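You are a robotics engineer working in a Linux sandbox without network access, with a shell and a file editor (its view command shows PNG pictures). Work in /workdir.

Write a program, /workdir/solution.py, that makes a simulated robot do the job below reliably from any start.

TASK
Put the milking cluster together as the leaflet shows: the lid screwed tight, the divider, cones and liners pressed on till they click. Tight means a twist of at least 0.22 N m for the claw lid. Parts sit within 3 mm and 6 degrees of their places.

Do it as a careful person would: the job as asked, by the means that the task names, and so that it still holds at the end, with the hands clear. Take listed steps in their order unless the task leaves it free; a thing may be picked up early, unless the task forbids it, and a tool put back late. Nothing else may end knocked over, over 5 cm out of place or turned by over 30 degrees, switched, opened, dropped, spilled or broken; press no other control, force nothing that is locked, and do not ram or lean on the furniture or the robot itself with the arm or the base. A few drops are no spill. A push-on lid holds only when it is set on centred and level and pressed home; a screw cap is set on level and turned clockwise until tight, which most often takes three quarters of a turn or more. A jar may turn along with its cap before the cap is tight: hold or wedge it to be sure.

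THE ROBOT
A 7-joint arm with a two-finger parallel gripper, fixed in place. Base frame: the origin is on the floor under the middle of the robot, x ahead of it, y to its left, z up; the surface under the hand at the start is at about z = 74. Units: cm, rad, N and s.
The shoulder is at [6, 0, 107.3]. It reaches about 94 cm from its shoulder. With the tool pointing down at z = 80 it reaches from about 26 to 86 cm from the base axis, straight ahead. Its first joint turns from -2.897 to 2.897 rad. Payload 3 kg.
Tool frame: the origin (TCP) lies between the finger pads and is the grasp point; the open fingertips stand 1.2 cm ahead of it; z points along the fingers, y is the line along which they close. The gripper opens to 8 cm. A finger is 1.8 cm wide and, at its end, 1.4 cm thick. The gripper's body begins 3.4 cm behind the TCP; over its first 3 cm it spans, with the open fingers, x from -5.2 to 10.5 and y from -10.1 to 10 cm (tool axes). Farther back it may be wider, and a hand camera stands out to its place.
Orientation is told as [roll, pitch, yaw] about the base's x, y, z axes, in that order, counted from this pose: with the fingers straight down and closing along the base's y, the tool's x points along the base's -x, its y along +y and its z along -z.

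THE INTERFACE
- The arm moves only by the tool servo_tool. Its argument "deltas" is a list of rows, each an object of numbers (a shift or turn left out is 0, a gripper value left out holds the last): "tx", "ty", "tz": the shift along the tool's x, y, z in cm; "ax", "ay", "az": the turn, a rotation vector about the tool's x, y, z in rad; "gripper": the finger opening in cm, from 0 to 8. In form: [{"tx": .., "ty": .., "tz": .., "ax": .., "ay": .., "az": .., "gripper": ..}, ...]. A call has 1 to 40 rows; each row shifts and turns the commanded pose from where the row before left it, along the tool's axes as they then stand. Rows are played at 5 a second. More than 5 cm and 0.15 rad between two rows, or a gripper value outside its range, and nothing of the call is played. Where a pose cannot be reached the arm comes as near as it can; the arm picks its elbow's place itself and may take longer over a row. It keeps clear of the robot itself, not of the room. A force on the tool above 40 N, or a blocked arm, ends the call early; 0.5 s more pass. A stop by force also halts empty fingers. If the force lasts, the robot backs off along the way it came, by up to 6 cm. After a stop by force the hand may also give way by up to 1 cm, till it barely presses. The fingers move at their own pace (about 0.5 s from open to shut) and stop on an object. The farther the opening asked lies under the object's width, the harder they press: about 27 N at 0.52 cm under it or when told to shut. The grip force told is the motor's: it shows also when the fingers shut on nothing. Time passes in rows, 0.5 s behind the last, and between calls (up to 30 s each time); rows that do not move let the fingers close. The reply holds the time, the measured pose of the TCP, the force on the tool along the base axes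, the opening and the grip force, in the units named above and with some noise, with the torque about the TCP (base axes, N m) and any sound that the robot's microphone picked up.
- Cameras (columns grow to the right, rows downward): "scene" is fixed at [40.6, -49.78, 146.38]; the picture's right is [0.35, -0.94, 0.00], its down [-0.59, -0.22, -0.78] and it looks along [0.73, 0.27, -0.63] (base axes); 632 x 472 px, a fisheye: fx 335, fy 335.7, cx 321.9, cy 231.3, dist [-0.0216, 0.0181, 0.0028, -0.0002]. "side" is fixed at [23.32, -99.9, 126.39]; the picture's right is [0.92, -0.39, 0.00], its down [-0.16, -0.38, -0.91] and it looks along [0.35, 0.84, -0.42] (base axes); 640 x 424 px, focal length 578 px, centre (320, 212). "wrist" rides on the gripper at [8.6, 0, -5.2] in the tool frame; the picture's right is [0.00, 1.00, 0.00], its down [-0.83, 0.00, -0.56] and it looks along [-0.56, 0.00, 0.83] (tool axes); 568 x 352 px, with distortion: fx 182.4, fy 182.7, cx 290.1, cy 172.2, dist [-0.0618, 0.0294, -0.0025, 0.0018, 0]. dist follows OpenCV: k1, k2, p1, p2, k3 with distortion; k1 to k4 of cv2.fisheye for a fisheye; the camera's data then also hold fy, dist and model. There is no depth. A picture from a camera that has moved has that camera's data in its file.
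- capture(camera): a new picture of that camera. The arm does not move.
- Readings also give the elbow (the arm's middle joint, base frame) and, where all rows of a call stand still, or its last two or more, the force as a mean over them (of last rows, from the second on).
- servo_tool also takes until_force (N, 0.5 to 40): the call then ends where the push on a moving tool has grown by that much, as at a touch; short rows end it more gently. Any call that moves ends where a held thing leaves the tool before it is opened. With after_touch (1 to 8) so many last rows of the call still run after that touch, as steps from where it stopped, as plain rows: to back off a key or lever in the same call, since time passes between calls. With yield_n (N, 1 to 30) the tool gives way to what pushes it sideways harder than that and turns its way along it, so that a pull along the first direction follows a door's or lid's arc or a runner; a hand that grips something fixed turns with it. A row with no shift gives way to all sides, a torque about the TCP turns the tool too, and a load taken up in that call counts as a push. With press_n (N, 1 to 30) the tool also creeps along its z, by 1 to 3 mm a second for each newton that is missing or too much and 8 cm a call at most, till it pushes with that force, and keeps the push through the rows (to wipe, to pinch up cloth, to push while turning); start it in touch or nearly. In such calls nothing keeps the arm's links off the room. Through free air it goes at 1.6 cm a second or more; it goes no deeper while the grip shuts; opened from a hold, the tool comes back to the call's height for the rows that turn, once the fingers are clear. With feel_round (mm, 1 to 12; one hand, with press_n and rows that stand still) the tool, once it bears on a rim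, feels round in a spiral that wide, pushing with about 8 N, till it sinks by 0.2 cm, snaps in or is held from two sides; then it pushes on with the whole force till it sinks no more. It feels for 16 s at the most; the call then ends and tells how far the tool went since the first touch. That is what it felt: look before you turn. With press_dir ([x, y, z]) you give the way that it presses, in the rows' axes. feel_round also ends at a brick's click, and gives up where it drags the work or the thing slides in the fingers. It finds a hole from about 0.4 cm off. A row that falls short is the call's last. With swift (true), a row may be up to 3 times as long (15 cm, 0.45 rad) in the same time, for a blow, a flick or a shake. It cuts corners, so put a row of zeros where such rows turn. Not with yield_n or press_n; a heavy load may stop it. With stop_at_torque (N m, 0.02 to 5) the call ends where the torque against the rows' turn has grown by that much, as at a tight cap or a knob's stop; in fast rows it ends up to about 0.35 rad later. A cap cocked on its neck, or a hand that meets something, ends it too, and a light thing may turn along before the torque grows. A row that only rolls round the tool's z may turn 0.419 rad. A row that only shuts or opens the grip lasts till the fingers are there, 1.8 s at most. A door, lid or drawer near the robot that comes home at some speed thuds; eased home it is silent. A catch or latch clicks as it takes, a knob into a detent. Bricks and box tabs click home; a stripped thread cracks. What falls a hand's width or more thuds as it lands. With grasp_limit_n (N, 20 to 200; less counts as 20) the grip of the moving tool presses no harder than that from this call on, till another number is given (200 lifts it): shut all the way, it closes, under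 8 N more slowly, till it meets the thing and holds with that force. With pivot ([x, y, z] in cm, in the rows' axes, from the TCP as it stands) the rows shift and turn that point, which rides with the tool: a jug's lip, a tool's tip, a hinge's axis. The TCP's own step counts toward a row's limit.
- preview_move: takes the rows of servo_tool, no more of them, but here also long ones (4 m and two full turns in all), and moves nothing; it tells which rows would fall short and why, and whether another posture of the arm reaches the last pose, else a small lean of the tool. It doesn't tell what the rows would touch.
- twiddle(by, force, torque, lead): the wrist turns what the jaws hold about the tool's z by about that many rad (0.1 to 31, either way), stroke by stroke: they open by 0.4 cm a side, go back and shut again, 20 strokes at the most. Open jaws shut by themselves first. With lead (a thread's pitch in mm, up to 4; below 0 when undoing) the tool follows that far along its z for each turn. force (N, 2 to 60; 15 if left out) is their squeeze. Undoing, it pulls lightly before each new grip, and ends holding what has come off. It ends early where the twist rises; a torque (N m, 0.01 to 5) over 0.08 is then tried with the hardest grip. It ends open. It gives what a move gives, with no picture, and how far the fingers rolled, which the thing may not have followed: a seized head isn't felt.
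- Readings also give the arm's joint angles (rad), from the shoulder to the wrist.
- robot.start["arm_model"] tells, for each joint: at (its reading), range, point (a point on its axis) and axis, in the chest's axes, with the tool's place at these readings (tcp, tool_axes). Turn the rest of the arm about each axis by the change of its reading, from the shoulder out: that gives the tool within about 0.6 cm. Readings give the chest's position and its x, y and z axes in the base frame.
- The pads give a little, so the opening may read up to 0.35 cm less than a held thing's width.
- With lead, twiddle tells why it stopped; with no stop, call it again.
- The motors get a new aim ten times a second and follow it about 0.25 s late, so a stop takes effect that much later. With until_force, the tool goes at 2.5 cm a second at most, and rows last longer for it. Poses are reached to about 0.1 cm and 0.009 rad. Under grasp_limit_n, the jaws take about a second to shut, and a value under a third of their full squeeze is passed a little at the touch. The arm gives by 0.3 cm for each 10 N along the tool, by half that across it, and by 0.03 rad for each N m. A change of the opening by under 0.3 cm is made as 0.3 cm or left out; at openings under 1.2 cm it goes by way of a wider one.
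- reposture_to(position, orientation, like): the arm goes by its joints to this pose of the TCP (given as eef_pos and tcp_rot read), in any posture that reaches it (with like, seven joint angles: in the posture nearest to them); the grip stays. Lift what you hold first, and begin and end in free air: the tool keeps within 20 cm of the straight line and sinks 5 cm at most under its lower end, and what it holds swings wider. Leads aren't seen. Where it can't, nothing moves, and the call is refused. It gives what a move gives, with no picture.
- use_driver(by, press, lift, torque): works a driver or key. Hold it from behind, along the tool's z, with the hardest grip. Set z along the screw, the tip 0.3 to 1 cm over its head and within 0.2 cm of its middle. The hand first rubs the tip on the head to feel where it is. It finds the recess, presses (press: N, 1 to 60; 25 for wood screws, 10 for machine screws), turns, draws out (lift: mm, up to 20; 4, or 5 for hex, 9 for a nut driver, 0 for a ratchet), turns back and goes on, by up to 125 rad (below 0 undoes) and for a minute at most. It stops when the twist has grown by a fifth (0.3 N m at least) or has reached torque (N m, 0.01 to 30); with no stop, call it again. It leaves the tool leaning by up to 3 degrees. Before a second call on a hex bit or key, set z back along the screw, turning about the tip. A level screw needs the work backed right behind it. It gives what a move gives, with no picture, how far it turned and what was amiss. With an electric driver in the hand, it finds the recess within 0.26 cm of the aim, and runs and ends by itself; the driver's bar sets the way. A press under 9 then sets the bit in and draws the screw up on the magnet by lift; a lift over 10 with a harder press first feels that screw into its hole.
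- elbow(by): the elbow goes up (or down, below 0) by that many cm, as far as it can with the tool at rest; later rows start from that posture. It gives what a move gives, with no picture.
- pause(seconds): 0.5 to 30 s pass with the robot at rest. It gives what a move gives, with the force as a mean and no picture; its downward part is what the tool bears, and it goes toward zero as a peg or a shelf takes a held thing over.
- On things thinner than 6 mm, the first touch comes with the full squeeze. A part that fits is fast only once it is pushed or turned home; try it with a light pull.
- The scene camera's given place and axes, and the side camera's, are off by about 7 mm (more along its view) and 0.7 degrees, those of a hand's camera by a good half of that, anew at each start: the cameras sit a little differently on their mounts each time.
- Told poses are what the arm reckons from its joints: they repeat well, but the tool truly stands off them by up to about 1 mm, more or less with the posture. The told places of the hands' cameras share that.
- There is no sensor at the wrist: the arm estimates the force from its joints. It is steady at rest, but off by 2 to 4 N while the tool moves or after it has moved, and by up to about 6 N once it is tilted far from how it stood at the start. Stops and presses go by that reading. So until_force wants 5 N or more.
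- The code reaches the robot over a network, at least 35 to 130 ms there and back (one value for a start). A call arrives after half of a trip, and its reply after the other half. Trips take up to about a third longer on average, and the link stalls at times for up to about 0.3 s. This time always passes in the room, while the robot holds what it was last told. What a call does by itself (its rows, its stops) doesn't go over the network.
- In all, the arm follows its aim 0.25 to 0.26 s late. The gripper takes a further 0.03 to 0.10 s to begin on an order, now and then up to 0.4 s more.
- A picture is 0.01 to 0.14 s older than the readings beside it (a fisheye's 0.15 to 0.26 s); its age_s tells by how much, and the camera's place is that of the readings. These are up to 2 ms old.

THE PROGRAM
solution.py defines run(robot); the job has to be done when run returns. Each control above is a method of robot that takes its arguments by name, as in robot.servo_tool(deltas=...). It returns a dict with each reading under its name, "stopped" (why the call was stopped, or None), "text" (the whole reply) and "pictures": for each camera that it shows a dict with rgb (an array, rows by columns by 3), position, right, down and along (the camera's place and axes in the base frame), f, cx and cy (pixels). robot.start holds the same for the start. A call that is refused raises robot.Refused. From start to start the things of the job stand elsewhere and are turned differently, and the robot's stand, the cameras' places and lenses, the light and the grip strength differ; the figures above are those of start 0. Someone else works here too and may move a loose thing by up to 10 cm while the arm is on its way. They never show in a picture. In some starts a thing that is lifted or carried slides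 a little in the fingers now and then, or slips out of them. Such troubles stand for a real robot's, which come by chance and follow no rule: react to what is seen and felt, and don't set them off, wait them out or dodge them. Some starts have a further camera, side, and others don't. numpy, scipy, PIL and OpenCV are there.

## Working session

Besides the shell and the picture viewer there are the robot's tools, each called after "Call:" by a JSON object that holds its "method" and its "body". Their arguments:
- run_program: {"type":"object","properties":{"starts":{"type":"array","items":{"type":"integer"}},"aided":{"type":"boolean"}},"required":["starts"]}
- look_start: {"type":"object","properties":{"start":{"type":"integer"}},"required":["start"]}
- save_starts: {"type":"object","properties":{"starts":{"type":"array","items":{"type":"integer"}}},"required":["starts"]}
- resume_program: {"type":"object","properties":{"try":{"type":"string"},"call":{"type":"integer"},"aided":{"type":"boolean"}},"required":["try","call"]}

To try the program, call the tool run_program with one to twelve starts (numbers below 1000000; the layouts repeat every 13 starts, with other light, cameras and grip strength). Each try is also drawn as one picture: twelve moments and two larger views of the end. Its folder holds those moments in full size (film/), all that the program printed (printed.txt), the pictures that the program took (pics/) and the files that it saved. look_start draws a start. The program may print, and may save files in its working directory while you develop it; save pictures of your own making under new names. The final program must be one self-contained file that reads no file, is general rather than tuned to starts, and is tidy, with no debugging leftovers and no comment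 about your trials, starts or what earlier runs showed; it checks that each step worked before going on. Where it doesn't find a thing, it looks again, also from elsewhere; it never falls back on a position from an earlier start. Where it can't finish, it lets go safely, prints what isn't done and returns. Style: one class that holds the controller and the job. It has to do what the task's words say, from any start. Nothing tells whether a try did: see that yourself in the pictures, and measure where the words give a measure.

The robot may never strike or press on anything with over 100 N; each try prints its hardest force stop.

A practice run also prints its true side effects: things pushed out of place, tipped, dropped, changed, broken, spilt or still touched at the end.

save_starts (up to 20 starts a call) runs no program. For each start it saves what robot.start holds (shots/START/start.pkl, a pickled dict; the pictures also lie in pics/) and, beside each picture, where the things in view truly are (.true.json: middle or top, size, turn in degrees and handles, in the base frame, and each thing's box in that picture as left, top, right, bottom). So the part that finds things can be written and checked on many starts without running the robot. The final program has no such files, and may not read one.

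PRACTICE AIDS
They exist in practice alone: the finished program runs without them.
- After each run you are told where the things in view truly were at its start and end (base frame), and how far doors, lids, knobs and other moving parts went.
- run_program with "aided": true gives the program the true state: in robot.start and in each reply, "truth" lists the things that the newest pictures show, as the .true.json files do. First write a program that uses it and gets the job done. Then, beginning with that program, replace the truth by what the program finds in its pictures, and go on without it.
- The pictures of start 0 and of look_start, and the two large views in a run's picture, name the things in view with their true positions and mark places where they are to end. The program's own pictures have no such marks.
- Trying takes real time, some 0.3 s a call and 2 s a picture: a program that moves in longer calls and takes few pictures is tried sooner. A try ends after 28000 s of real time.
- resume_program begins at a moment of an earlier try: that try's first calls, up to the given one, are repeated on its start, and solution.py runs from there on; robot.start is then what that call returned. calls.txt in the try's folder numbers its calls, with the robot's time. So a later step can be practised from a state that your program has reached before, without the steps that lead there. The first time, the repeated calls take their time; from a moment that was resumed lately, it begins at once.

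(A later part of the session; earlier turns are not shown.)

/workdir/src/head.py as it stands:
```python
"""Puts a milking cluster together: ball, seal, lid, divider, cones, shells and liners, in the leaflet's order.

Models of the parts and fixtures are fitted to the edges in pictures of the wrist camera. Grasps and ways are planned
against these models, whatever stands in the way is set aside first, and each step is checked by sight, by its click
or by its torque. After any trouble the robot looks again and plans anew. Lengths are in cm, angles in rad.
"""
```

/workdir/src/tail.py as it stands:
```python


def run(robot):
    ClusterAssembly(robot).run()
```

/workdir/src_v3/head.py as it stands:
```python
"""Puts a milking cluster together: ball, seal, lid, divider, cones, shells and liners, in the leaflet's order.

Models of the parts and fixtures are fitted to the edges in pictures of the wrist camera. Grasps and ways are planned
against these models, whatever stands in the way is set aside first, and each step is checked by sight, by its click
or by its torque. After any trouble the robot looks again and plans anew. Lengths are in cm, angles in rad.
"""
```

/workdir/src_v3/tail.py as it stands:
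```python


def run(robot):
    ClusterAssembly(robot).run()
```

```bash
cd /workdir; wc -l src/*.py head.py tail.py; cat final.sh build.sh; cat src/job5.py
```

```text
    48 src/dev.py
    14 src/drop.py
    87 src/explore.py
   166 src/fit.py
   118 src/hand.py
     6 src/head.py
   148 src/job.py
   249 src/job2.py
   173 src/job3.py
   168 src/job4.py
   353 src/job5.py
    96 src/kin.py
    93 src/parts.py
   177 src/search.py
    89 src/shapes.py
     4 src/tail.py
  1989 total
#!/bin/sh
cd /workdir; cat src/head.py src/kin.py src/shapes.py src/fit.py src/parts.py src/search.py src/hand.py src/job*.py src/tail.py | grep -v '# dbg$' > ${1:-solution.py}
#!/bin/sh
cd /workdir; cat src/kin.py src/shapes.py src/fit.py src/parts.py src/search.py src/hand.py src/job*.py "$@" > solution.py

    # ------------------------------------------------------------ the steps

    def mount_part(self, task):
        """Sets the held part on its seat and, where the grip allows it, makes it fast."""
        thing, step = self.held, STEPS[self.held.kind]
        placing = self.bring(task)
        above = step.entry - step.let_go
        self.settle(raised(placing.tool, above + 2))
        self.check_hold(self.picture())
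        tool = placing.goal @ inverse(self.in_hand)
        self.settle(raised(tool, above + 0.4))
        rest = self.at_rest()
        if step.let_go:
            self.slide(tool, 0.3, until_force=9)
            print('  lowered %.2f' % (self.tool[2, 3] - tool[2, 3]), brief(self), true_hold(self))  # dbg
            if self.tool[2, 3] > tool[2, 3] + 0.8:
                raise Trouble(f'the {thing.kind} has landed on the rim')
        elif thing.kind == 'lid':
            self.push(rest, 7, tool[2, 3] - 0.3)
            print('  lowered %.2f' % (self.tool[2, 3] - tool[2, 3]), brief(self), true_hold(self))  # dbg
        else:
            self.lower(rest, tool)
        if thing.kind in ('divider', 'cone'):
            thing.fast = self.click(rest, tool[2, 3] - 0.5)
        thing.seat, self.held = task.seat, None
        if thing.kind == 'lid':
            thing.fast = self.tighten()
        self.let_go(max(placing.opening, self.opening))
        self.inspect(thing)

    def tighten(self):
        """Screws down the lid between the fingers; tells whether it ended tight."""
        for _ in range(3):
            reply = self.command('twiddle', by=12, force=30, torque=0.4, lead=3)
            print('  twiddle', reply.get('fingers rolled'), brief(self))  # dbg
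            if 'rose to the torque' in reply['text']:
                return True
        return False

    def inspect(self, thing):
        """Sees how a part sits. One that is off its seat counts as loose again, one too high as not fast."""
        kind, seat = thing.kind, thing.seat
        thing.pose = pose(seat[:3, 3], turn(UP * yaw_of(thing.pose)))
        slack = LEVEL if kind == 'ball' else LOOSE
        views = self.look_at(middle(thing), (0,), 18, 0.1) if kind == 'ball' else [self.picture()]
        if kind in ('seal', 'lid', 'divider', 'shell'):
            views += self.look_at(middle(thing), (-0.6, 0.6) if kind in NIPPLES else (-1.3, 1.3), 17, 0.8, thing)
        for more in ((-1.6, 0, 1.6), None):
            self.refine(thing, views, WIDE, slack)
            self.find_nipples(thing, views, slack)
            off, tilt = middle(thing) - seat[:3, 3] - UP * thing.shape.middle[2], tilt_of(thing.pose)
            print('  inspect', say(thing), off, true_pose(self, thing))  # dbg
            there = in_sight(thing) and sits_on(thing, seat)
            if not more or there and abs(off[2]) < 0.7 and (kind != 'shell' or thing.nipples > 30):
                break
            views += self.look_at(middle(thing), more, 20, 0.6, thing)
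            thing.pose = pose(seat[:3, 3], turn(UP * yaw_of(thing.pose)))
        thing.checked = True
        if not there and not (thing.fast and kind in FELT_HOME):
            thing.seat, thing.fast = None, False
            self.blame(thing, 1)
            raise Trouble(f'the {kind} is not on its seat', seat[:3, 3])
        if kind in ('ball', 'shell'):
            thing.fast = kind == 'ball' or off[2] < 0.4
        elif kind in ('seal', 'lid') and (off[2] > 0.28 or tilt > 5):
            thing.fast = False
        for seal in self.things if kind == 'lid' else ():  # the lid only gets home on a seal that is home
            seal.fast |= seal.kind == 'seal' and thing.fast
        thing.pose = pose(seat[:3, 3], turn(UP * yaw_of(thing.pose)))

    def press_on(self, thing):
        """Presses a part home with the fingertips."""
        opening, top, loose = {'seal': (5.45, 0.4, 1.3), 'divider': (0.6, 2.2, 1.2), 'cone': (1.3, 4.3, 1.8),
                               'liner': (2.4, 9.7, 0.8)}[thing.kind]
        home = raised(thing.seat, top + FINGERTIP)
        tools = straight_down(raised(home, loose))
        if thing.kind == 'seal':  # each press bears on another part of the ring
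            tools = tools[np.arange(len(tools)) // 4 % 3 == thing.presses % 3]
        tool = self.reach_down(tools, opening - 0.6, opening, thing)
        self.settle(tool)
        rest = self.at_rest()
        if thing.kind == 'seal':
            self.push(rest, min(10 + 5 * thing.presses, 30), home[2, 3] - 0.3)
            thing.fast = True
        else:
            thing.fast = self.click(rest, home[2, 3] - 0.5)
        print('  pressed %.2f' % (self.tool[2, 3] - home[2, 3]), thing.fast)  # dbg
        self.slide(backed(tool, HOVER), 1.2)
        self.inspect(thing)

    def screw_again(self, lid):
        """Slackens a lid that is not tight and home, and screws it down anew."""
        tool = self.reach_down(straight_down(raised(lid.seat, 1.7)), 6, 8, lid)
        self.slide(tool, 0.5, until_force=9)
        self.command('twiddle', by=-3, force=45, lead=-3)
        lid.fast = self.tighten()
        self.let_go(8)
        self.inspect(lid)

    def turn_on_seat(self, thing):
        """Turns a part where it sits until its nipples point the right way, and lets it sink as far as it will."""
        height, _, width, depth = GRIPS[thing.kind][0][:4]
        half = pose(0, turn(UP * twist_of(thing) / 2))
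        tool = self.reach_down(straight_down(raised(thing.seat, height + depth)), width, width + 2, thing)
        self.settle(backed(tool @ inverse(half), 3))
        self.settle(tool @ inverse(half))
        rest = self.at_rest()
        self.grip(0)
        self.settle(tool @ half)
        self.lower(rest, tool)
        self.let_go(width + 2)
        thing.pose = thing.seat
        self.inspect(thing)

    def move_rack(self, rack, goals):
        """Shifts the rack, just clear of the table, to the first of some poses that leaves room for it and the hand."""
        holds = np.array([pose((0, y, 8.1), leaning(yaw, lean)) for y in np.arange(-10, 11, 2.5)
                          for yaw in (-np.pi / 2, np.pi / 2) for lean in (0, -0.2, 0.2)])
        others = self.obstacles(rack)
        starts = {option.index: option for option in self.rate(rack.pose @ holds, 7, 8, others)}
        choices = []
        for rank, goal in enumerate(goals):
            way = [pose(share * (goal - rack.pose)[:3, 3]) @ rack.pose for share in np.linspace(0.15, 1, 8)]
            points = carried(np.array(way), rack.shape.points)
            swept = [thing for thing in others if gaps(points, [thing]).min()
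                     < min(0.5, gaps(apply(rack.pose, rack.shape.points), [thing]).min() - 0.7)]
            if all(map(self.movable, swept)):
                for end in self.rate(goal @ holds, 7, 8, others):
                    if end.index in starts:
                        start = starts[end.index]
                        cost = 0.2 * rank + abs(holds[end.index, 1, 3]) / 10 + np.abs(start.back - end.back).max()
                        choices.append(Record(start=start, goal=goal, cost=cost + start.cost + end.cost,
                                              blockers=swept + start.blockers + end.blockers))
        choice = min(choices, key=self.effort, default=None)
        if not choice:
            rack.moves += 2
            raise Trouble('there is no room to shift the rack')
        if choice.blockers:
            return self.clear_away(choice.blockers[0], rack)
        print('rack', rack.pose[:3, 3], choice.goal[:3, 3])  # dbg
        self.grip(8)
        self.travel(backed(choice.start.tool, HOVER), choice.start.back)
        self.settle(backed(choice.start.tool, 3))
        self.slide(choice.start.tool, 0.5, until_force=9)
        self.grip(0)
        print('  gripped', brief(self))  # dbg
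        if not 6.4 < self.opening < 7.3:
            raise Trouble('the fingers missed the rack', middle(rack))
        start, left = self.tool, rack.pose
        self.rack_home = left if self.rack_home is None else self.rack_home
        end = choice.goal @ inverse(left) @ start
        for tool in (raised(start, 0.7), raised(end, 0.7)):
            if self.slide(tool, 0.5, until_force=25):
                break
        self.slide(raised(self.tool, start[2, 3] - self.tool[2, 3]), 0.3)
        print('  slid', brief(self))  # dbg
        rack.pose, rack.moves = self.tool @ inverse(start) @ left, rack.moves + 1
        rack.pose = pose((*rack.pose[:2, 3], self.table), turn(UP * yaw_of(rack.pose)))
        self.grip(8)
        self.slide(backed(self.tool, HOVER), 1.2)
        self.search((left + rack.pose)[:3, 3] / 2 + (left - rack.pose)[:3, 3] * 0.4)

    def clear_away(self, thing, waiting=None):
        """Moves a thing that is in the way of another, or first what is in its own way."""
        self.waiting += filter(None, [waiting])
        print('clear', say(thing))  # dbg
        if thing.kind == 'rack':
            toward = unit((self.arm.points[0] - thing.pose[:3, 3]) @ thing.pose[:3, :3] * (1, 0, 0))
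            return self.move_rack(thing, [thing.pose @ pose(toward * far + (0, aside, 0))
                                          for far in (15, 12, 9) for aside in (0, -3, 3)])
        plan = self.spare_plan(thing)
        if not plan:
            thing.moves += 2
            raise Trouble(f'the {thing.kind} cannot be moved out of the way')
        self.carry_out(plan)

    def carry_out(self, plan):
        thing = plan.thing
        print('plan', say(thing), 'seat' if plan.task.seat is not None else 'spare', 'cost %.1f' % plan.cost, sayg(plan.grasp), [t.kind for t in plan.blockers])  # dbg
        if plan.blockers:
            return self.clear_away(plan.blockers[0], thing)
        try:
            self.pick(thing, plan.grasp)
            if self.held:
                (self.set_down if plan.task.seat is None else self.mount_part)(plan.task)
        except Trouble:
            self.blame(thing, 1)
            raise

    def blame(self, thing, count):
        """Counts failures with a loose part: after some it gets a closer look, after more it is sought elsewhere."""
        thing.failures += count
        if thing in self.things and thing.seat is None and thing is not self.held:
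            thing.doubtful = thing.failures > 1
            if thing.failures > 3:
                self.dismiss(thing)

    def loose(self, *kinds):
        """The parts of these kinds that are not on the claw yet, the nearest to it first."""
        return sorted((thing for thing in self.things if thing.kind in kinds and thing.seat is None),
                      key=lambda thing: np.linalg.norm(middle(thing) - middle(self.claw)))

    def install(self, kind, seat):
        """Takes the next step towards having a part of this kind on the seat."""
        task, plans = self.seat_task(kind, seat), []
        for thing in self.loose(kind):
            plans += filter(None, [self.plan(thing, task)])
            if any(self.effort(plan) < 2.5 for plan in plans):
                break
        if not any(self.effort(plan) < 4 or set(plan.blockers) - set(plan.grasp.blockers) for plan in plans):
            for thing in self.loose(kind):
                for plan in filter(None, [self.spare_plan(thing)]):
                    plan.cost += 3 + 3 * thing.moves
                    plans.append(plan)
        if not plans:
            thing = self.loose(kind)[0]
            self.blame(thing, 2)
            raise Trouble(f'no {kind} can be taken', middle(thing))
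        self.carry_out(min(plans, key=self.effort))

    def walled_in(self):
        """A loose part near the claw that will be hard to take once the parts before it are mounted."""
        present, order = self.things, list(STEPS)
        for thing in self.loose(*order):
            if np.linalg.norm(middle(thing) - middle(self.claw)) < 26 and not thing.moves and not thing.failures:
                before = order[:order.index(thing.kind)]
                self.things = [other for other in present if other.kind not in before]
                self.things += [Thing(kind, self.shapes[kind], seat, seat)
                                for kind in before for seat in self.seats(kind)]
                later = self.free_grasps(thing, False)
                self.things = present
                if not later or self.effort(later[0]) > 2.5:
                    now = self.free_grasps(thing, False)
                    if now and (not later or self.effort(later[0]) > min(grasp.cost for grasp in now) + 1.5):
                        return thing

    def cut_off(self, kind, seat):
        """A liner beyond the claw that will be still more awkward to take once a tall part stands on this seat."""
        for thing in self.loose('liner') if kind in ('shell', 'liner') else ():
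            if middle(thing)[0] > middle(self.claw)[0] and not thing.moves and not thing.failures:
                self.things.append(Thing(kind, self.shapes[kind], seat, seat))
                later = min((grasp.cost for grasp in self.free_grasps(thing, False)), default=np.inf)
                self.things.pop()
                if later > 4.5 and any(grasp.cost < later - 0.6 for grasp in self.free_grasps(thing, False)):
                    return thing

    def covered(self, thing):
        """Whether a later part has been put on this one."""
        later = list(STEPS)[list(STEPS).index(thing.kind) + 1:]
        return any(np.allclose(other.seat[:2, 3], thing.seat[:2, 3], atol=1)
                   for other in self.things if other.kind in later and other.seat is not None)

    def advance(self):
        """Does the next thing that is to be done; tells whether there was any."""
        self.waiting = []
        if self.extent is None:
            self.survey()
        if not any(thing.seat is not None for thing in self.things):
            thing = self.walled_in()
            if thing:
                self.clear_away(thing)
                return True
        for kind in STEPS:
            for thing in self.things:
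                if thing.kind == kind and thing.seat is not None and not self.covered(thing):
                    if not thing.checked:
                        self.inspect(thing)
                    twisted = kind in NIPPLES and abs(twist_of(thing)) > (0.036 if thing.presses < 2 else 0.06)
                    if (twisted or not thing.fast) and thing.presses < 5:
                        thing.presses += 1
                        if kind == 'shell' or twisted and (thing.fast or thing.presses == 1):
                            self.turn_on_seat(thing)
                        else:
                            (self.screw_again if kind == 'lid' else self.press_on)(thing)
                        return True
            for seat in self.free_seats(kind):
                if not self.loose(kind):
                    raise Trouble(f'a {kind} is nowhere to be seen', middle(self.claw))
                thing = self.cut_off(kind, seat)
                if thing:
                    self.clear_away(thing)
                else:
                    self.install(kind, seat)
                return True
        return False

    def recover(self, trouble):
        """Frees the hand after a trouble, and looks at what has changed."""
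        for thing in self.things:
            thing.checked &= thing.kind != 'shell'
        if self.held:
            self.lift()
            upright = self.spare_task(self.held)
            placing = self.placings(self.held, [inverse(self.in_hand)], self.width, upright)[0]
            self.set_down(upright if placing and not placing.blockers else self.righting_task(self.held))
        else:
            if self.reply['finger_force'] > 3:
                self.grip(min(8, self.opening + 2))
            if self.room(apply(self.tool, self.balls()[:, :3]), self.balls()[:, 3], self.things)[0] < 2.5:
                self.slide(backed(self.tool, 6), 1.2)
        self.grip(8)
        if self.extent is not None:
            self.search(trouble.place)

    def put_rack_back(self):
        """Returns the rack to where it stood; tells whether there was anything to do."""
        for rack in self.things:
            if rack.kind == 'rack' and self.rack_home is not None and np.linalg.norm(rack.pose - self.rack_home) > 1.5:
                self.move_rack(rack, [self.rack_home])
                return True
        return False

    def persist(self, step):
        """Repeats a step while it finds something to do, recovering from troubles unless they keep coming."""
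        trouble, in_a_row = None, 0
        for _ in range(130):
            try:
                if trouble:
                    self.recover(trouble)
                if not step():
                    return
                trouble, in_a_row = None, 0
            except Exception as error:
                trouble, in_a_row = error if isinstance(error, Trouble) else Trouble(str(error)), in_a_row + 1
                print('TROUBLE', trouble, trouble.place, brief(self), '' if isinstance(error, Trouble) else traceback.format_exc())  # dbg
                if in_a_row > 9:
                    print(f'Giving up: {trouble}.')
                    return

    def undone(self):
        """What is not as the leaflet shows."""
        for kind in STEPS:
            good = sum(thing.fast and (kind not in NIPPLES or abs(twist_of(thing)) < 0.1)
                       for thing in self.things if thing.kind == kind)
            if good < KINDS[kind].count:
                yield f'{KINDS[kind].count - good} {kind}'

    def leave(self):
        """Lowers anything still held until it touches, lets go and takes the hand away."""
        if self.held:
            lowest = apply(self.held.pose, self.held.shape.points)[:, 2].min()
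            self.slide(raised(self.tool, self.table - lowest), 0.5, until_force=9)
        if self.held or self.reply['finger_force'] > 3:
            self.let_go(min(8, self.opening + 2))
        self.slide(raised(self.tool, HOVER), until_force=15)

    def run(self):
        for step in (self.advance, self.put_rack_back, self.leave):
            self.persist(step)
        undone = ', '.join(self.undone())
        print(f'Not done: {undone} not properly in place.' if undone else 'The cluster is assembled.')
        print('END', self.reply['time_s'])  # dbgwc: head.py: No such file or directory
wc: tail.py: No such file or directory
```

```bash
cd /workdir; cat src/job.py src/job4.py
```

```text
class Trouble(Exception):
    """Something went otherwise than planned; `place` is where to look for what may have moved."""

    def __init__(self, what, place=None):
        super().__init__(what)
        self.place = place


class ClusterAssembly:
    """Drives the arm and puts the milking cluster together."""

    def __init__(self, robot):
        self.robot = robot
        self.arm = make_arm(robot.start)
        self.shapes = make_shapes()
        self.things, self.waiting, self.dismissed = [], [], []
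        self.claw = self.extent = self.rack_home = None
        self.held = self.in_hand = self.width = None
        self.table, self.table_colour = 74.0, None
        self.mount = np.zeros(6)
        self.clicked = False
        self.dice = np.random.default_rng(1)
        self.note(robot.start)

    # ------------------------------------------------------------ moving

    def note(self, reply):
        self.reply, self.joints, self.opening = reply, np.array(reply['joint angles']), reply['opening']
        self.tool = pose(reply['eef_pos'], Rotation.from_euler('xyz', reply['tcp_rot']).as_matrix() @ TOOL_DOWN)
        self.clicked |= 'snap' in reply.get('heard', '')
        if self.held and (self.opening < 0.4 * self.width or reply['finger_force'] < 1):
            lost, self.held = self.held, None
            self.things.remove(lost)
            raise Trouble(f'the {lost.kind} slipped out', self.tool[:3, 3] * (1, 1, 0) + UP * self.table)
        if self.held:
            self.held.pose = self.tool @ self.in_hand
        return reply

    def command(self, name, **arguments):
        return self.note(getattr(self.robot, name)(**arguments))

    def slide(self, goal, step=2.0, **options):
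        """Moves the tool along a straight line; gives why it was stopped, if it was."""
        start = self.tool
        shift = goal[:3, 3] - start[:3, 3]
        spin = Rotation.from_matrix(start[:3, :3].T @ goal[:3, :3]).as_rotvec()
        count = int(min(39, max(np.linalg.norm(shift) / step, np.linalg.norm(spin) / 0.1) + 1))
        rows = [dict(zip(('tx', 'ty', 'tz', 'ax', 'ay', 'az'),
                         (np.r_[shift @ start[:3, :3] @ turn(spin * k / count), spin] / count).tolist()))
                for k in range(count)]
        return self.command('servo_tool', deltas=rows + [{'tz': 0.0}], **options)['stopped']

    def settle(self, goal):
        """Goes to a pose and corrects what the joints leave over."""
        for _ in range(4):
            left = inverse(self.tool) @ goal
            if np.linalg.norm(left[:3, 3]) < 0.04 and Rotation.from_matrix(left[:3, :3]).magnitude() < 0.006:
                return
            if self.slide(goal, until_force=15):
                break
        if np.linalg.norm(self.tool[:3, 3] - goal[:3, 3]) > 0.4:
            raise Trouble('the hand did not get to its place', goal[:3, 3])

    def grip(self, opening):
        for _ in range(3):
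            if not self.command('servo_tool', deltas=[{'gripper': float(opening)}, {'tz': 0.0}])['stopped']:
                break

    def obstacles(self, *without):
        return [thing for thing in self.things if all(thing is not other for other in (self.held, *without))]

    def balls(self, opening=None):
        """The balls that cover the hand and what it holds."""
        balls = hand_balls(self.opening if opening is None else opening)
        if self.held:
            points = apply(self.in_hand, self.held.shape.points[::max(1, len(self.held.shape.points) // 70)])
            balls = np.vstack([balls, np.c_[points, np.full(len(points), 0.3)]])
        return balls

    def room(self, centres, radii, things):
        """For each row of balls: the least gap to the things, and to the table."""
        return (gaps(centres, things) - radii).min(-1), (centres[..., 2] - radii).min(-1) - self.table

    def ways(self, goal):
        """Corners of ways through joint space: straight, arched by the shoulder, or rising straight up at both ends."""
        ends, shoulder = np.array([self.joints, goal]), np.eye(7)[1]
        yield ends
        for lift, height in ((0.08, 0), (0.16, 0), (0.25, 7), (0.35, 14), (0.5, 22)):
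            for inset in (0.25, 0):
                yield [ends[0], *(ends + inset * (ends[::-1] - ends) - lift * shoulder), ends[1]]
            if height:
                high = solve_joints(self.arm, raised(forward(self.arm, ends)[:, 7], height), ends)[0]
                yield [ends[0], high[0], high.mean(0) - lift / 2 * shoulder, high[1], ends[1]]

    def route(self, goal):
        """The first of these ways that keeps well over everything on the table, or else the roomiest free one."""
        balls, best = self.balls(), (-np.inf, None)
        for corners in self.ways(goal):
            frames = forward(self.arm, np.vstack([np.linspace(a, b, int(25 * np.abs(b - a).max()) + 8)
                                                  for a, b in zip(corners, corners[1:])]))
            centres = np.hstack([carried(frames[:, 7], balls[:, :3]), forearm_balls(self.arm, frames)])
            free, height = self.room(centres, np.r_[balls[:, 3], FOREARM_RADII], self.obstacles())
            out, home = (np.linalg.norm(centres - centres[end], axis=-1).max(1) for end in (0, -1))
            spare = min((value - np.minimum(wanted, np.minimum(value[0] + slope * out, value[-1] + slope * home))).min()
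                        for value, wanted, slope in ((free, 3, 0.15), (height, 13, 0.25)))
            if spare > best[0] and free.min() > min(0.5, free[0] - 0.2, free[-1] - 0.2):
                best = (spare, corners[1:])
            if best[0] > -0.4:
                break
        if best[1] is None:
            raise Trouble('there is no free way')
        return best[1]

    def hop(self, joints, tool=None, halvings=2):
        tool = forward(self.arm, joints)[0, 7] if tool is None else tool
        angles = Rotation.from_matrix(tool[:3, :3] @ TOOL_DOWN).as_euler('xyz')
        try:
            stopped = self.command('reposture_to', position=tool[:3, 3].tolist(), orientation=angles.tolist(),
                                   like=joints.tolist())['stopped']
        except self.robot.Refused as refusal:
            if not halvings:
                raise Trouble(str(refusal))
            self.hop((self.joints + joints) / 2, None, halvings - 1)
            return self.hop(joints, tool, halvings - 1)
        if stopped:
            raise Trouble(stopped, self.tool[:3, 3])

    def travel(self, tool, joints):
        """Goes to a tool pose through free air, in hops short enough to follow the planned way."""
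        way = [self.joints]
        for corner in self.route(joints):
            way += list(np.linspace(way[-1], corner, int(np.abs(corner - way[-1]).max() / 0.8) + 2)[1:])
        for step in way[1:-1]:
            self.hop(step)
        self.hop(joints, tool)

    def reachable(self, tools, balls, things, least):
        """Indices of the tool poses that the arm reaches with that much room; with joints and room for each."""
        free = np.minimum(*self.room(carried(tools, balls[:, :3]), balls[:, 3], things))
        index = np.flatnonzero((free >= least) & (np.linalg.norm(tools[:, :3, 3] - self.arm.points[0], axis=1) < 95))
        if not len(index):
            return index, np.zeros((0, 7)), free[index]
        joints, arrived = solve_joints(self.arm, tools[index])
        forearm = forearm_balls(self.arm, forward(self.arm, joints))
        arrived &= np.minimum(*self.room(forearm, FOREARM_RADII, things)) > 0.5
        return index[arrived], joints[arrived], free[index[arrived]]

    # ------------------------------------------------------------ handling

    def track(self, thing):
        """Follows a resting thing in a new picture; gives the motion by which its pose was corrected."""
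        before = thing.pose
        self.refine(thing, [self.picture()], WIDER, LEVEL if thing.kind == 'ball' else FLAT)
        motion = thing.pose @ inverse(before)
        shift = np.linalg.norm(middle(thing) - apply(inverse(motion), middle(thing)))
        print('  track', say(thing), 'shift %.2f turn %.1f' % (shift, np.degrees(yaw_of(motion))), true_pose(self, thing))  # dbg
        if not in_sight(thing):
            thing.pose = before
            raise Trouble(f'the {thing.kind} is not where it was', middle(thing))
        if shift > 0.8 or abs(yaw_of(motion)) > 0.25:
            raise Trouble(f'the {thing.kind} has moved', middle(thing))
        return motion

    def pick(self, thing, grasp):
        """Takes a thing up, unless the grip shows it to be the other way round than it seemed."""
        self.grip(grasp.opening)
        self.travel(backed(grasp.tool, HOVER), grasp.back)
        tool = self.track(thing) @ grasp.tool
        self.settle(backed(tool, 3.5))
        tool = self.track(thing) @ tool
        self.settle(backed(tool, 3))
        if self.slide(tool, 0.5, until_force=9) and np.linalg.norm(self.tool[:3, 3] - tool[:3, 3]) > 0.3:
            raise Trouble(f'the fingers met something at the {thing.kind}', middle(thing))
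        self.settle(tool)
        in_hand = pose((inverse(self.tool) @ tool)[:3, 3] * (1, 0, 1)) @ inverse(grasp.hold)
        self.grip(grasp.width - 1.1 if (thing.kind, grasp.depth) == ('liner', SHALLOW) else 0)
        print('  gripped', brief(self))  # dbg
        widest = max(grip[2] for grip in GRIPS[thing.kind]) if tilt_of(thing.pose) > 30 else grasp.width
        if not 0.5 * grasp.width < self.opening < widest + 0.4 or self.reply['finger_force'] < 3:
            raise Trouble(f'the fingers missed the {thing.kind}', middle(thing))
        if thing.kind == 'cone' and cone_part(self.opening) * cone_part(grasp.width) < 0:
            print('  FLIPPED')  # dbg
            thing.pose, thing.failures = flipped(thing), 0
            self.let_go(grasp.opening)
            return
        self.held, self.in_hand, self.width = thing, in_hand, max(grasp.width, self.opening)
        thing.seat, thing.fast = None, False
        self.lift()

    def lift(self):
        """Raises what is held, drawing it aside where something stands over it, or inwards at the end of the reach."""
        ways = [[UP * 1, UP * 1, UP * HOVER]]
        ways += [[UP * 1, UP * 1.5 + aside, UP * HOVER + aside] for length in (2, 4, 7)
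                 for aside in spun(np.eye(4), 12)[:, :3, 0] * length]
        balls, merits, start = self.balls(), [], self.tool
        for way in ways:
            shifts = np.vstack([np.linspace(a, b, 6) for a, b in zip(way, way[1:])])
            free = self.room(apply(start, balls[:, :3]) + shifts[:, None], balls[:, 3], self.obstacles())[0]
            if not merits and free.min() > min(free[0], 0.5) - 0.15 and free[-1] > 1:
                free[:] = 1.5
            far = np.linalg.norm((start[:3, 3] + way[-1] - self.arm.points[0])[:2]) - 79
            merits.append(np.minimum(free, 0.4).mean() + min(free.min(), 0.1) + 0.3 * min(free[-1], 1.5)
                          - 0.01 * np.linalg.norm(way[-1][:2]) - 0.025 * max(0, far))
        ends = np.array([pose(way[-1]) @ start for way in ways])
        best = np.argmax(merits + 10.0 * solve_joints(self.arm, ends, self.joints)[1])
        for shift in ways[best] if best else ways[0][2:]:
            self.slide(pose(shift) @ start, 1.2)
        print('  lifted', ways[best][-1], brief(self))  # dbg

    def check_hold(self, view):
        """Measures in a picture how the held thing sits in the fingers, and takes over what has slid."""
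        kind, shape, fits = self.held.kind, self.held.shape, []
        if kind == 'liner':
            shape = make_shape([turned(LINER, np.diag([1, self.opening / self.width, 1, 1]))], cell=0.3)
        view = Record(**{**vars(view), 'camera': inverse(view.tool) @ view.camera})
        for start in (0, -0.15, 0.15) if kind == 'liner' else (0,):
            seen = Thing(kind, shape, pose(0, turn((0, start, 0))) @ self.in_hand)
            seen.slack = np.array([1, 0.02, 1, 0.02, 1e-5 if kind in ('ball', 'divider') else 0.3,
                                   0.3 if kind == 'divider' else 0.02])
            judge(fit([seen], [view], (12, 8, 5, 3, 2, 1.5)), self.table_colour)
            swivel = abs(Rotation.from_matrix(seen.pose[:3, :3] @ self.in_hand[:3, :3].T).as_rotvec()[1])
            fits.append((seen.edges - 0.5 * swivel - 0.15 * abs(start), swivel, seen))
        _, swivel, seen = max(fits, key=lambda each: each[0])
        shift = seen.pose[:3, 3] - self.in_hand[:3, 3]
        sight = unit(self.in_hand[:3, 3] - CAMERA)
        across = np.linalg.norm(shift - (shift @ sight) * sight)
        print('  hold', seen.kind, 'e%.2f' % seen.edges, shift, 'across %.2f' % across, np.degrees(swivel).round(1), true_hold(self))  # dbg
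        if seen.edges > 0.5 and (across > 0.2 or np.linalg.norm(shift) > 0.5 or swivel > 0.07):
            print('  SLID')  # dbg
            self.in_hand = seen.pose
        elif kind == 'divider':
            self.in_hand = self.in_hand @ pose(0, turn(UP * yaw_of(inverse(self.in_hand) @ seen.pose)))

    def bring(self, task):
        """Carries what is held to above a goal of the task."""
        placing = self.placings(self.held, [inverse(self.in_hand)], self.width, task)[0]
        if not placing or placing.blockers:
            raise Trouble(f'there is no way to set the {self.held.kind} down')
        self.travel(raised(placing.tool, HOVER), placing.above)
        return placing

    def let_go(self, opening):
        thing, self.held = self.held, None
        self.grip(opening)
        self.slide(backed(self.tool, HOVER), 1.2)
        return thing

    def set_down(self, task):
        """Puts what is held on a spare spot, and sees how it has come to rest."""
        placing = self.bring(task)
        self.check_hold(self.picture())
        tool = placing.goal @ inverse(self.in_hand)
        self.slide(raised(tool, 1.5))
        self.slide(tool, 0.3, until_force=8)
        thing = self.let_go(placing.opening)
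        landed = raised(placing.goal, self.table - apply(placing.goal, thing.shape.points)[:, 2].min())
        thing.pose, thing.moves = landed, thing.moves + 1
        views = [self.picture()] + self.look_at(middle(thing), (0.5,), 24, 0.4, thing)
        if self.refine(thing, views, (5, 3, 2, 1.5)) < 0.7:
            self.refine_from(thing, views, [landed, self.rested(thing)])
        self.find_nipples(thing, views)
        print('  set down', say(thing), true_pose(self, thing))  # dbg
        if thing.belief < 0.5 or thing.slack is not FLAT:
            thing.doubtful = True
            self.search(landed[:3, 3])

    def reach_down(self, tools, width, opening, thing):
        """Goes to just above the best of some tool poses on a thing."""
        option = min(self.rate(tools, width, opening, self.obstacles(thing)), key=self.effort, default=None)
        if not option or option.blockers:
            raise Trouble(f'the hand has no room at the {thing.kind}')
        self.grip(opening)
        self.travel(backed(option.tool, HOVER), option.back)
        return option.tool

    def force(self):
        return np.array(self.reply.get('mean force', self.reply['wrist_force']))

    def at_rest(self):
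        """The force that the tool reads while it touches nothing; from here on, listens for a click."""
        self.command('pause', seconds=0.5)
        self.clicked = False
        return self.force()

    def push(self, rest, most, lowest):
        """Pushes down step by step, giving way sideways, until a click, a force or a height of the tool."""
        for _ in range(30):
            force = self.force() - rest
            print('    push', force, brief(self))  # dbg
            if self.clicked or force[2] > most or self.tool[2, 3] < lowest:
                return
            aside = np.clip(force * (1, 1, 0) * 0.008, -0.06, 0.06) * (np.linalg.norm(force) > 5)
            if self.slide(pose(aside - UP * (0.25 if force[2] < 25 else 0.15)) @ self.tool, 0.3) and force[2] > 20:
                return

    def lower(self, rest, tool):
        """Lowers a gripped part into its mate, feeling round for the way in if it lands on the rim."""
        self.push(rest, 7, tool[2, 3] - 0.3)
        print('  lowered %.2f' % (self.tool[2, 3] - tool[2, 3]), brief(self), true_hold(self))  # dbg
        if self.tool[2, 3] > tool[2, 3] + 0.55:
            self.command('servo_tool', deltas=[{'tz': 0.0}] * 3, press_n=10, feel_round=6,
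                         press_dir=(-self.tool[2, :3]).tolist())
            print('  felt', self.reply.get('the tool went since the first touch'), brief(self))  # dbg

    def click(self, rest, lowest):
        """Pushes a part home, ending with short strokes if a steady push does not do it; tells whether it clicked."""
        self.push(rest, 33, lowest)
        for stroke in (0.6, 1.0):
            if not self.clicked and self.tool[2, 3] > lowest:
                self.slide(raised(self.tool, -stroke), 2)
                print('    stroke', brief(self))  # dbg
                self.push(rest, 30, lowest)
        self.slide(raised(self.tool, max(0.0, (self.force() - rest)[2] - 3) / 20))
        return self.clicked
```

```bash
cd /workdir; cat src/job2.py
```

```text
    # ------------------------------------------------------------ looking

    def picture(self):
        self.command('pause', seconds=0.5)
        view = make_view(self.robot.capture(camera='wrist')['pictures']['wrist'], self.tool, self.opening)
        mount_camera([view], self.mount)
        return view

    def sweep(self, offset=0.0):
        """Pictures of the whole table: outwards from two arcs, and straight down from a far one."""
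        tools = []
        for reach, bearings, yaw, lean in ((47, (-48, -24, 0, 24, 48), 0, 0), (68, (36, 12, -12, -36), 0, 0),
                                           (77, (-44, -22, 0, 22, 44), np.pi, -0.42)):
            for bearing in np.radians(bearings) * (1 if self.tool[1, 3] < 0 else -1) + offset:
                place = self.arm.points[0] * (1, 1, 0) + turn(UP * bearing) @ (reach, 0, self.table + 28)
                tools.append(pose(place, leaning(bearing + yaw, lean)))
        views = []
        for k, joints, _ in zip(*self.reachable(np.array(tools), self.balls(), self.obstacles(), 2)):
            self.travel(tools[k], joints)
            views.append(self.picture())
        return views

    def look_at(self, point, turns, away=24, tilt=0.6, through=None):
        """Pictures of a point from the robot's side turned by each of some angles, or as near to that as can be."""
        out = point - self.arm.points[0]
        views = []
        for azimuth in np.arctan2(out[1], out[0]) + np.array(turns):
            tools = np.array([viewpoint(point, azimuth + aside, tilt + steeper, away + more) for more in (0, 7, 14)
                              for aside in (0, -0.4, 0.4, -0.9, 0.9, np.pi) for steeper in (0, -0.25, 0.25, -0.5)])
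            for k, joints, _ in zip(*self.reachable(tools, self.balls(), self.obstacles(), 3)):
                if through is None or not hidden(point[None], apply(tools[k], CAMERA), self.obstacles(through))[0]:
                    self.travel(tools[k], joints)
                    views.append(self.picture())
                    break
        return views

    def showing(self, thing, views, most=6):
        """The nearest of the views that have the thing in sight."""
        points = middle(thing) + np.array([[0, 0, 0], [0, 0, thing.shape.reach / 2]])
        views = [view for view in views if sample(view.free, project(view, points)).max() > 0.5
                 and not hidden(points, view.camera[:3, 3], self.obstacles(thing)).all()]
        return sorted(views, key=lambda view: np.linalg.norm(view.camera[:3, 3] - points[0]))[:most]

    def rested(self, thing):
        """The nearest pose in which the thing rests in one of its ways, on the table or on a fixture."""
        tilts = np.abs([tilt for tilt, _ in KINDS[thing.kind].rests])
        tilt = np.radians(tilts[np.abs(tilts - tilt_of(thing.pose)).argmin()])
        axis = thing.pose[:3, 2]
        rotation = swing(axis, unit(axis * (1, 1, 0)) * np.sin(tilt) + UP * np.cos(tilt)) @ thing.pose[:3, :3]
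        where = pose(middle(thing) - rotation[:, 2] * thing.shape.middle[2], rotation)
        points = apply(where, thing.shape.points)
        lowest = points[:, 2].min()
        foot = points[points[:, 2] < lowest + 0.1] * (1, 1, 0) + UP * self.table
        fixtures = [other for other in self.obstacles(thing) if other.kind in FIXTURES]
        heights = [height for height in SHELVES if ((gaps(foot + UP * (height - 0.2), fixtures) < 0.05)
                                                    & (gaps(foot + UP * (height + 0.2), fixtures) > 0.1)).any()]
        return raised(where, min(self.table + np.array([0, *heights]) - lowest, key=abs))

    def refine(self, thing, views, reaches=(6, 4, 3, 2, 1.5), slack=None):
        """Fits a thing's pose to the views, and notes how well it agrees with them.

        Without a slack it is fitted freely, and then taken to rest flat if the views allow that."""
        if not views:
            return 0.0
        usual = FLAT if thing.kind in FIXTURES else ROUND if thing.kind == 'ball' else LOOSE
        thing.slack = usual if slack is None else slack
        judge(fit([thing], views, reaches, self.obstacles(thing)), self.table_colour)
        if thing.kind == 'seal' and tilt_of(thing.pose) > 110:
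            thing.pose = flipped(thing)
        if apply(thing.pose, thing.shape.points[thing.shape.piece == 0])[:, 2].min() < self.table - 0.6:
            thing.belief = thing.edges = 0.0
        if slack is None and usual is not FLAT:
            free, thing.pose = Record(**vars(thing)), self.rested(thing)
            off = max(abs(tilt_of(thing.pose) - tilt_of(free.pose)) / 3.5, abs(middle(thing) - middle(free))[2] / 0.35)
            if off > 4 or self.refine(thing, views, reaches[-3:], FLAT) < free.belief - 0.07 and off > 1:
                vars(thing).update(vars(free))
        return thing.belief

    def refine_from(self, thing, views, starts):
        """Fits a resting thing from some poses and from jolts of the best, so that it does not stick on a glint."""
        trials = []
        for start in [*starts, *[None] * 8]:
            jolt = self.dice.normal(0, (0.5, 0.5, 0, 0, 0, 0.12))
            thing.pose = nudged(trials[-1][1], jolt, thing.shape.middle) if start is None else start
            trials.append((self.refine(thing, views, slack=FLAT), thing.pose))
            trials.sort(key=lambda trial: trial[0])
        thing.pose = trials[-1][1]
        return self.refine(thing, views, (3, 2, 1.5))

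    def find_nipples(self, thing, views, slack=None):
        if thing.kind in NIPPLES:
            thing.nipples = turn_to_nipples(thing, views, self.obstacles(thing))
            self.refine(thing, views, (2, 1.5), slack)

    def missing(self, kind):
        return KINDS[kind].count - sum(thing.kind == kind for thing in self.things)

    def candidates(self, kind, rests, views, area):
        """Fits things of a kind, resting in one of some ways, where the views suggest one within the area."""
        floors = self.table + np.array([0] if kind in (*FIXTURES, 'shell') else [0, 0.8, 1.6][:2 + (kind == 'seal')])
        tried, wanted = [], self.missing(kind)
        taken = self.things + [other for other in self.dismissed if other.kind == kind]
        for score, where in proposals(kind, self.shapes[kind], rests, views, area, floors, self.table_colour):
            thing = Thing(kind, self.shapes[kind], where)
            if any(clash(thing, other) for other in taken + [t for t in tried if t.belief > 0.6]):
                continue
            near = views if kind in FIXTURES else self.showing(thing, views)
            if near:
                if self.refine(thing, near) < 0.6 and kind in STEPS and len(tried) < 3:
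                    self.refine_from(thing, near, [where, thing.pose])
                if thing.belief > 0.4 or kind == 'divider':
                    self.find_nipples(thing, near)
                thing.merit = thing.belief + 0.3 * score + (min(thing.nipples / 250, 0.4) - 0.3) * (kind == 'divider')
                tried.append(thing)
            if len(tried) > 2 * wanted + (2 if kind in FIXTURES else 24) or sum(t.merit > 1 for t in tried) >= wanted:
                break
        return [thing for thing in tried if not any(clash(thing, other) for other in taken)]

    def find(self, kind, views, area, toppled=False, least=0.5):
        """Adds the missing things of a kind that the views show within the area."""
        rests = KINDS[kind].rests
        groups = [[rest] for rest in rests] if toppled else [rests if kind == 'liner' else rests[:1]]
        tried = [thing for group in groups if views and self.missing(kind)
                 for thing in self.candidates(kind, group, views, area)]
        for thing in sorted(tried, key=lambda thing: -thing.merit):
            if self.missing(kind) and thing.merit > least and not any(clash(thing, other) for other in self.things):
                thing.doubtful = kind in STEPS and (toppled or thing.merit < 0.8)
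                self.things.append(thing)
                print('  found', say(thing))  # dbg

    def find_on_seats(self, views):
        """Adds missing parts that have fallen onto a seat of theirs."""
        leans = [np.zeros(3), *spun(np.eye(4), 6)[:, :3, 0] * 0.28]
        for kind in STEPS:
            for seat in self.free_seats(kind) if self.missing(kind) else ():
                tried = [Thing(kind, self.shapes[kind], raised(seat, 0.5) @ pose(0, turn(lean))) for lean in leans]
                thing = max(tried, key=lambda thing: self.refine(thing, self.showing(thing, views), WIDE))
                print('  on seat?', say(thing))  # dbg
                rivals = [other for other in self.things + self.dismissed if other.kind == kind]
                if (self.missing(kind) and thing.belief > 0.48 and (kind != 'seal' or thing.tint > 0.55)
                        and not any(clash(thing, other) for other in rivals)):
                    self.find_nipples(thing, self.showing(thing, views))
                    thing.seat = seat if sits_on(thing, seat) else None
                    thing.doubtful, thing.failures = (True, 0) if thing.seat is None else (False, 3)
                    self.things.append(thing)
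            if self.free_seats(kind):
                return

    def confirm(self):
        """Looks closer at the doubtful parts, trying every way they may lie; dismisses those that are not there."""
        for thing in [thing for thing in self.things if thing.doubtful]:
            views, found = self.look_at(middle(thing), (-0.7, 0.7), 20, 0.5, thing), thing.pose
            foot = pose((*middle(thing)[:2], apply(self.rested(thing), thing.shape.points)[:, 2].min()))
            trials = [dict(doubtful=False, merit=0.0)]
            for tilt in [None, *(tilt for tilt, _ in KINDS[thing.kind].rests)] if views else ():
                if tilt is None:
                    self.refine(thing, views, WIDER)
                else:
                    self.refine_from(thing, views, spun(foot, 24 if tilt % 180 else 1) @ resting(thing.shape, tilt, 0))
                self.find_nipples(thing, views)
                merit = thing.belief + 0.07 * (thing.slack is FLAT) + 0.04 * (tilt_of(thing.pose) < 10)
                merit += np.clip(thing.nipples / 300, 0, 0.2) - 0.25 * (thing.kind == 'divider' and thing.nipples < 20)
                trials.append(dict(vars(thing), doubtful=False, merit=merit))
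            vars(thing).update(max(trials, key=lambda trial: trial['merit']))
            print('  confirm', say(thing), true_pose(self, thing), [(round(tilt_of(t['pose'])), round(float(t['merit']), 2)) for t in trials[1:]])  # dbg
            if (thing.merit < (0.63 if KINDS[thing.kind].colour == 'dark' else 0.47)
                    or any(clash(thing, other) for other in self.things if other.kind == 'leaflet')):
                thing.pose = found
                self.dismiss(thing)

    def dismiss(self, thing):
        """Gives up a supposed thing, so that it is looked for elsewhere."""
        self.things.remove(thing)
        self.dismissed.append(thing)

    def refresh(self, views, area, least):
        """Fits anew the loose things that the views show, forgets those that are gone and adds those that are new."""
        for thing in list(self.things):
            near = views if thing.kind in FIXTURES else self.showing(thing, views)
            x, y, _ = middle(thing)
            if thing.seat is None and thing is not self.claw and area[0] < x < area[1] and area[2] < y < area[3]:
                seen = sum(outline(thing, view, self.obstacles(thing)).rim.sum() for view in near)
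                if thing.kind in FIXTURES and seen > 100:
                    self.refine(thing, near, (14, 10, 6, 4, 3, 2, 1.5))
                elif thing.kind in STEPS and seen > 40:
                    thing.doubtful |= self.refine(thing, near) < 0.55 and thing.failures > 0
                    if thing.belief < 0.42:
                        print('  forget', say(thing))  # dbg
                        self.things.remove(thing)
        self.dismissed = [thing for thing in self.dismissed if thing.failures > 3]
        self.find_on_seats(views)
        for _ in range(3):
            count = len(self.dismissed)
            for kind in KINDS:
                self.find(kind, views, area, True, least)
            self.confirm()
            if len(self.dismissed) == count:
                break

    def search(self, place=None):
        """Looks round a place for what has changed, and then over the whole table as long as a part is missing."""
        if place is not None:
            views = self.look_at(np.r_[place[:2], self.table + 3], (0, -1.2, 1.2), 32, 0.45)
            self.refresh(views, (place[0] - 18, place[0] + 18, place[1] - 18, place[1] + 18), 0.62)
        for offset in self.dice.uniform((0, -0.2), (0.2, 0)):
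            if any(map(self.missing, STEPS)):
                views = self.sweep(offset)
                views += self.look_at(middle(self.claw), 4 * offset + np.array([-1.2, 0, 1.2]), 30, 0.4)
                self.refresh(views, IN_REACH if self.extent is None else self.extent + (-16, 8, -18, 18), 0.5)
        if any(map(self.missing, STEPS)):
            self.dismissed = []

    def calibrate(self, views):
        """Fits the claw together with the camera's mount until both have settled; gives how well the views agree."""
        for _ in range(6):
            before = np.r_[middle(self.claw), self.mount]
            judge(fit([self.claw], views, (12, 10, 8, 6, 5, 4, 3, 2, 1.5), mount=self.mount), self.table_colour)
            if np.abs(np.r_[middle(self.claw), self.mount] - before).max() < 0.03:
                break
        return self.claw.edges

    def survey(self):
        """Finds everything on the table, and how the camera truly sits on the hand."""
        views = []
        for offset in (0, 0.2, -0.2):
            self.things, self.mount = [], np.zeros(6)
            views += self.sweep(offset)
            mount_camera(views, self.mount)
            self.table_colour = table_colour(views, self.table)
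            self.find('claw', views, IN_REACH, least=0.25)
            self.claw = self.things[0] if self.things else None
            if self.claw and self.calibrate(views) > 0.42:
                break
        else:
            raise Trouble('the claw is nowhere to be seen')
        for kind in FIXTURES:
            self.find(kind, views, IN_REACH)
        views += self.look_at(middle(self.claw), (-1.3, 0, 1.3), 30, 0.75)
        views += self.look_at(middle(self.claw), (0,), 30, 0.2)
        self.calibrate(views)
        for kind in KINDS:
            self.find(kind, views, IN_REACH)
        fit(self.things, views, (3, 2, 1.5), mount=self.mount)
        self.confirm()
        self.search()
        points = np.vstack([apply(thing.pose, thing.shape.points) for thing in self.things])
        self.extent = np.c_[points.min(0), points.max(0)][:2].ravel() + (3, -3, 5, -5)
        print('surveyed', say(self.claw), self.mount, self.extent)  # dbg
```

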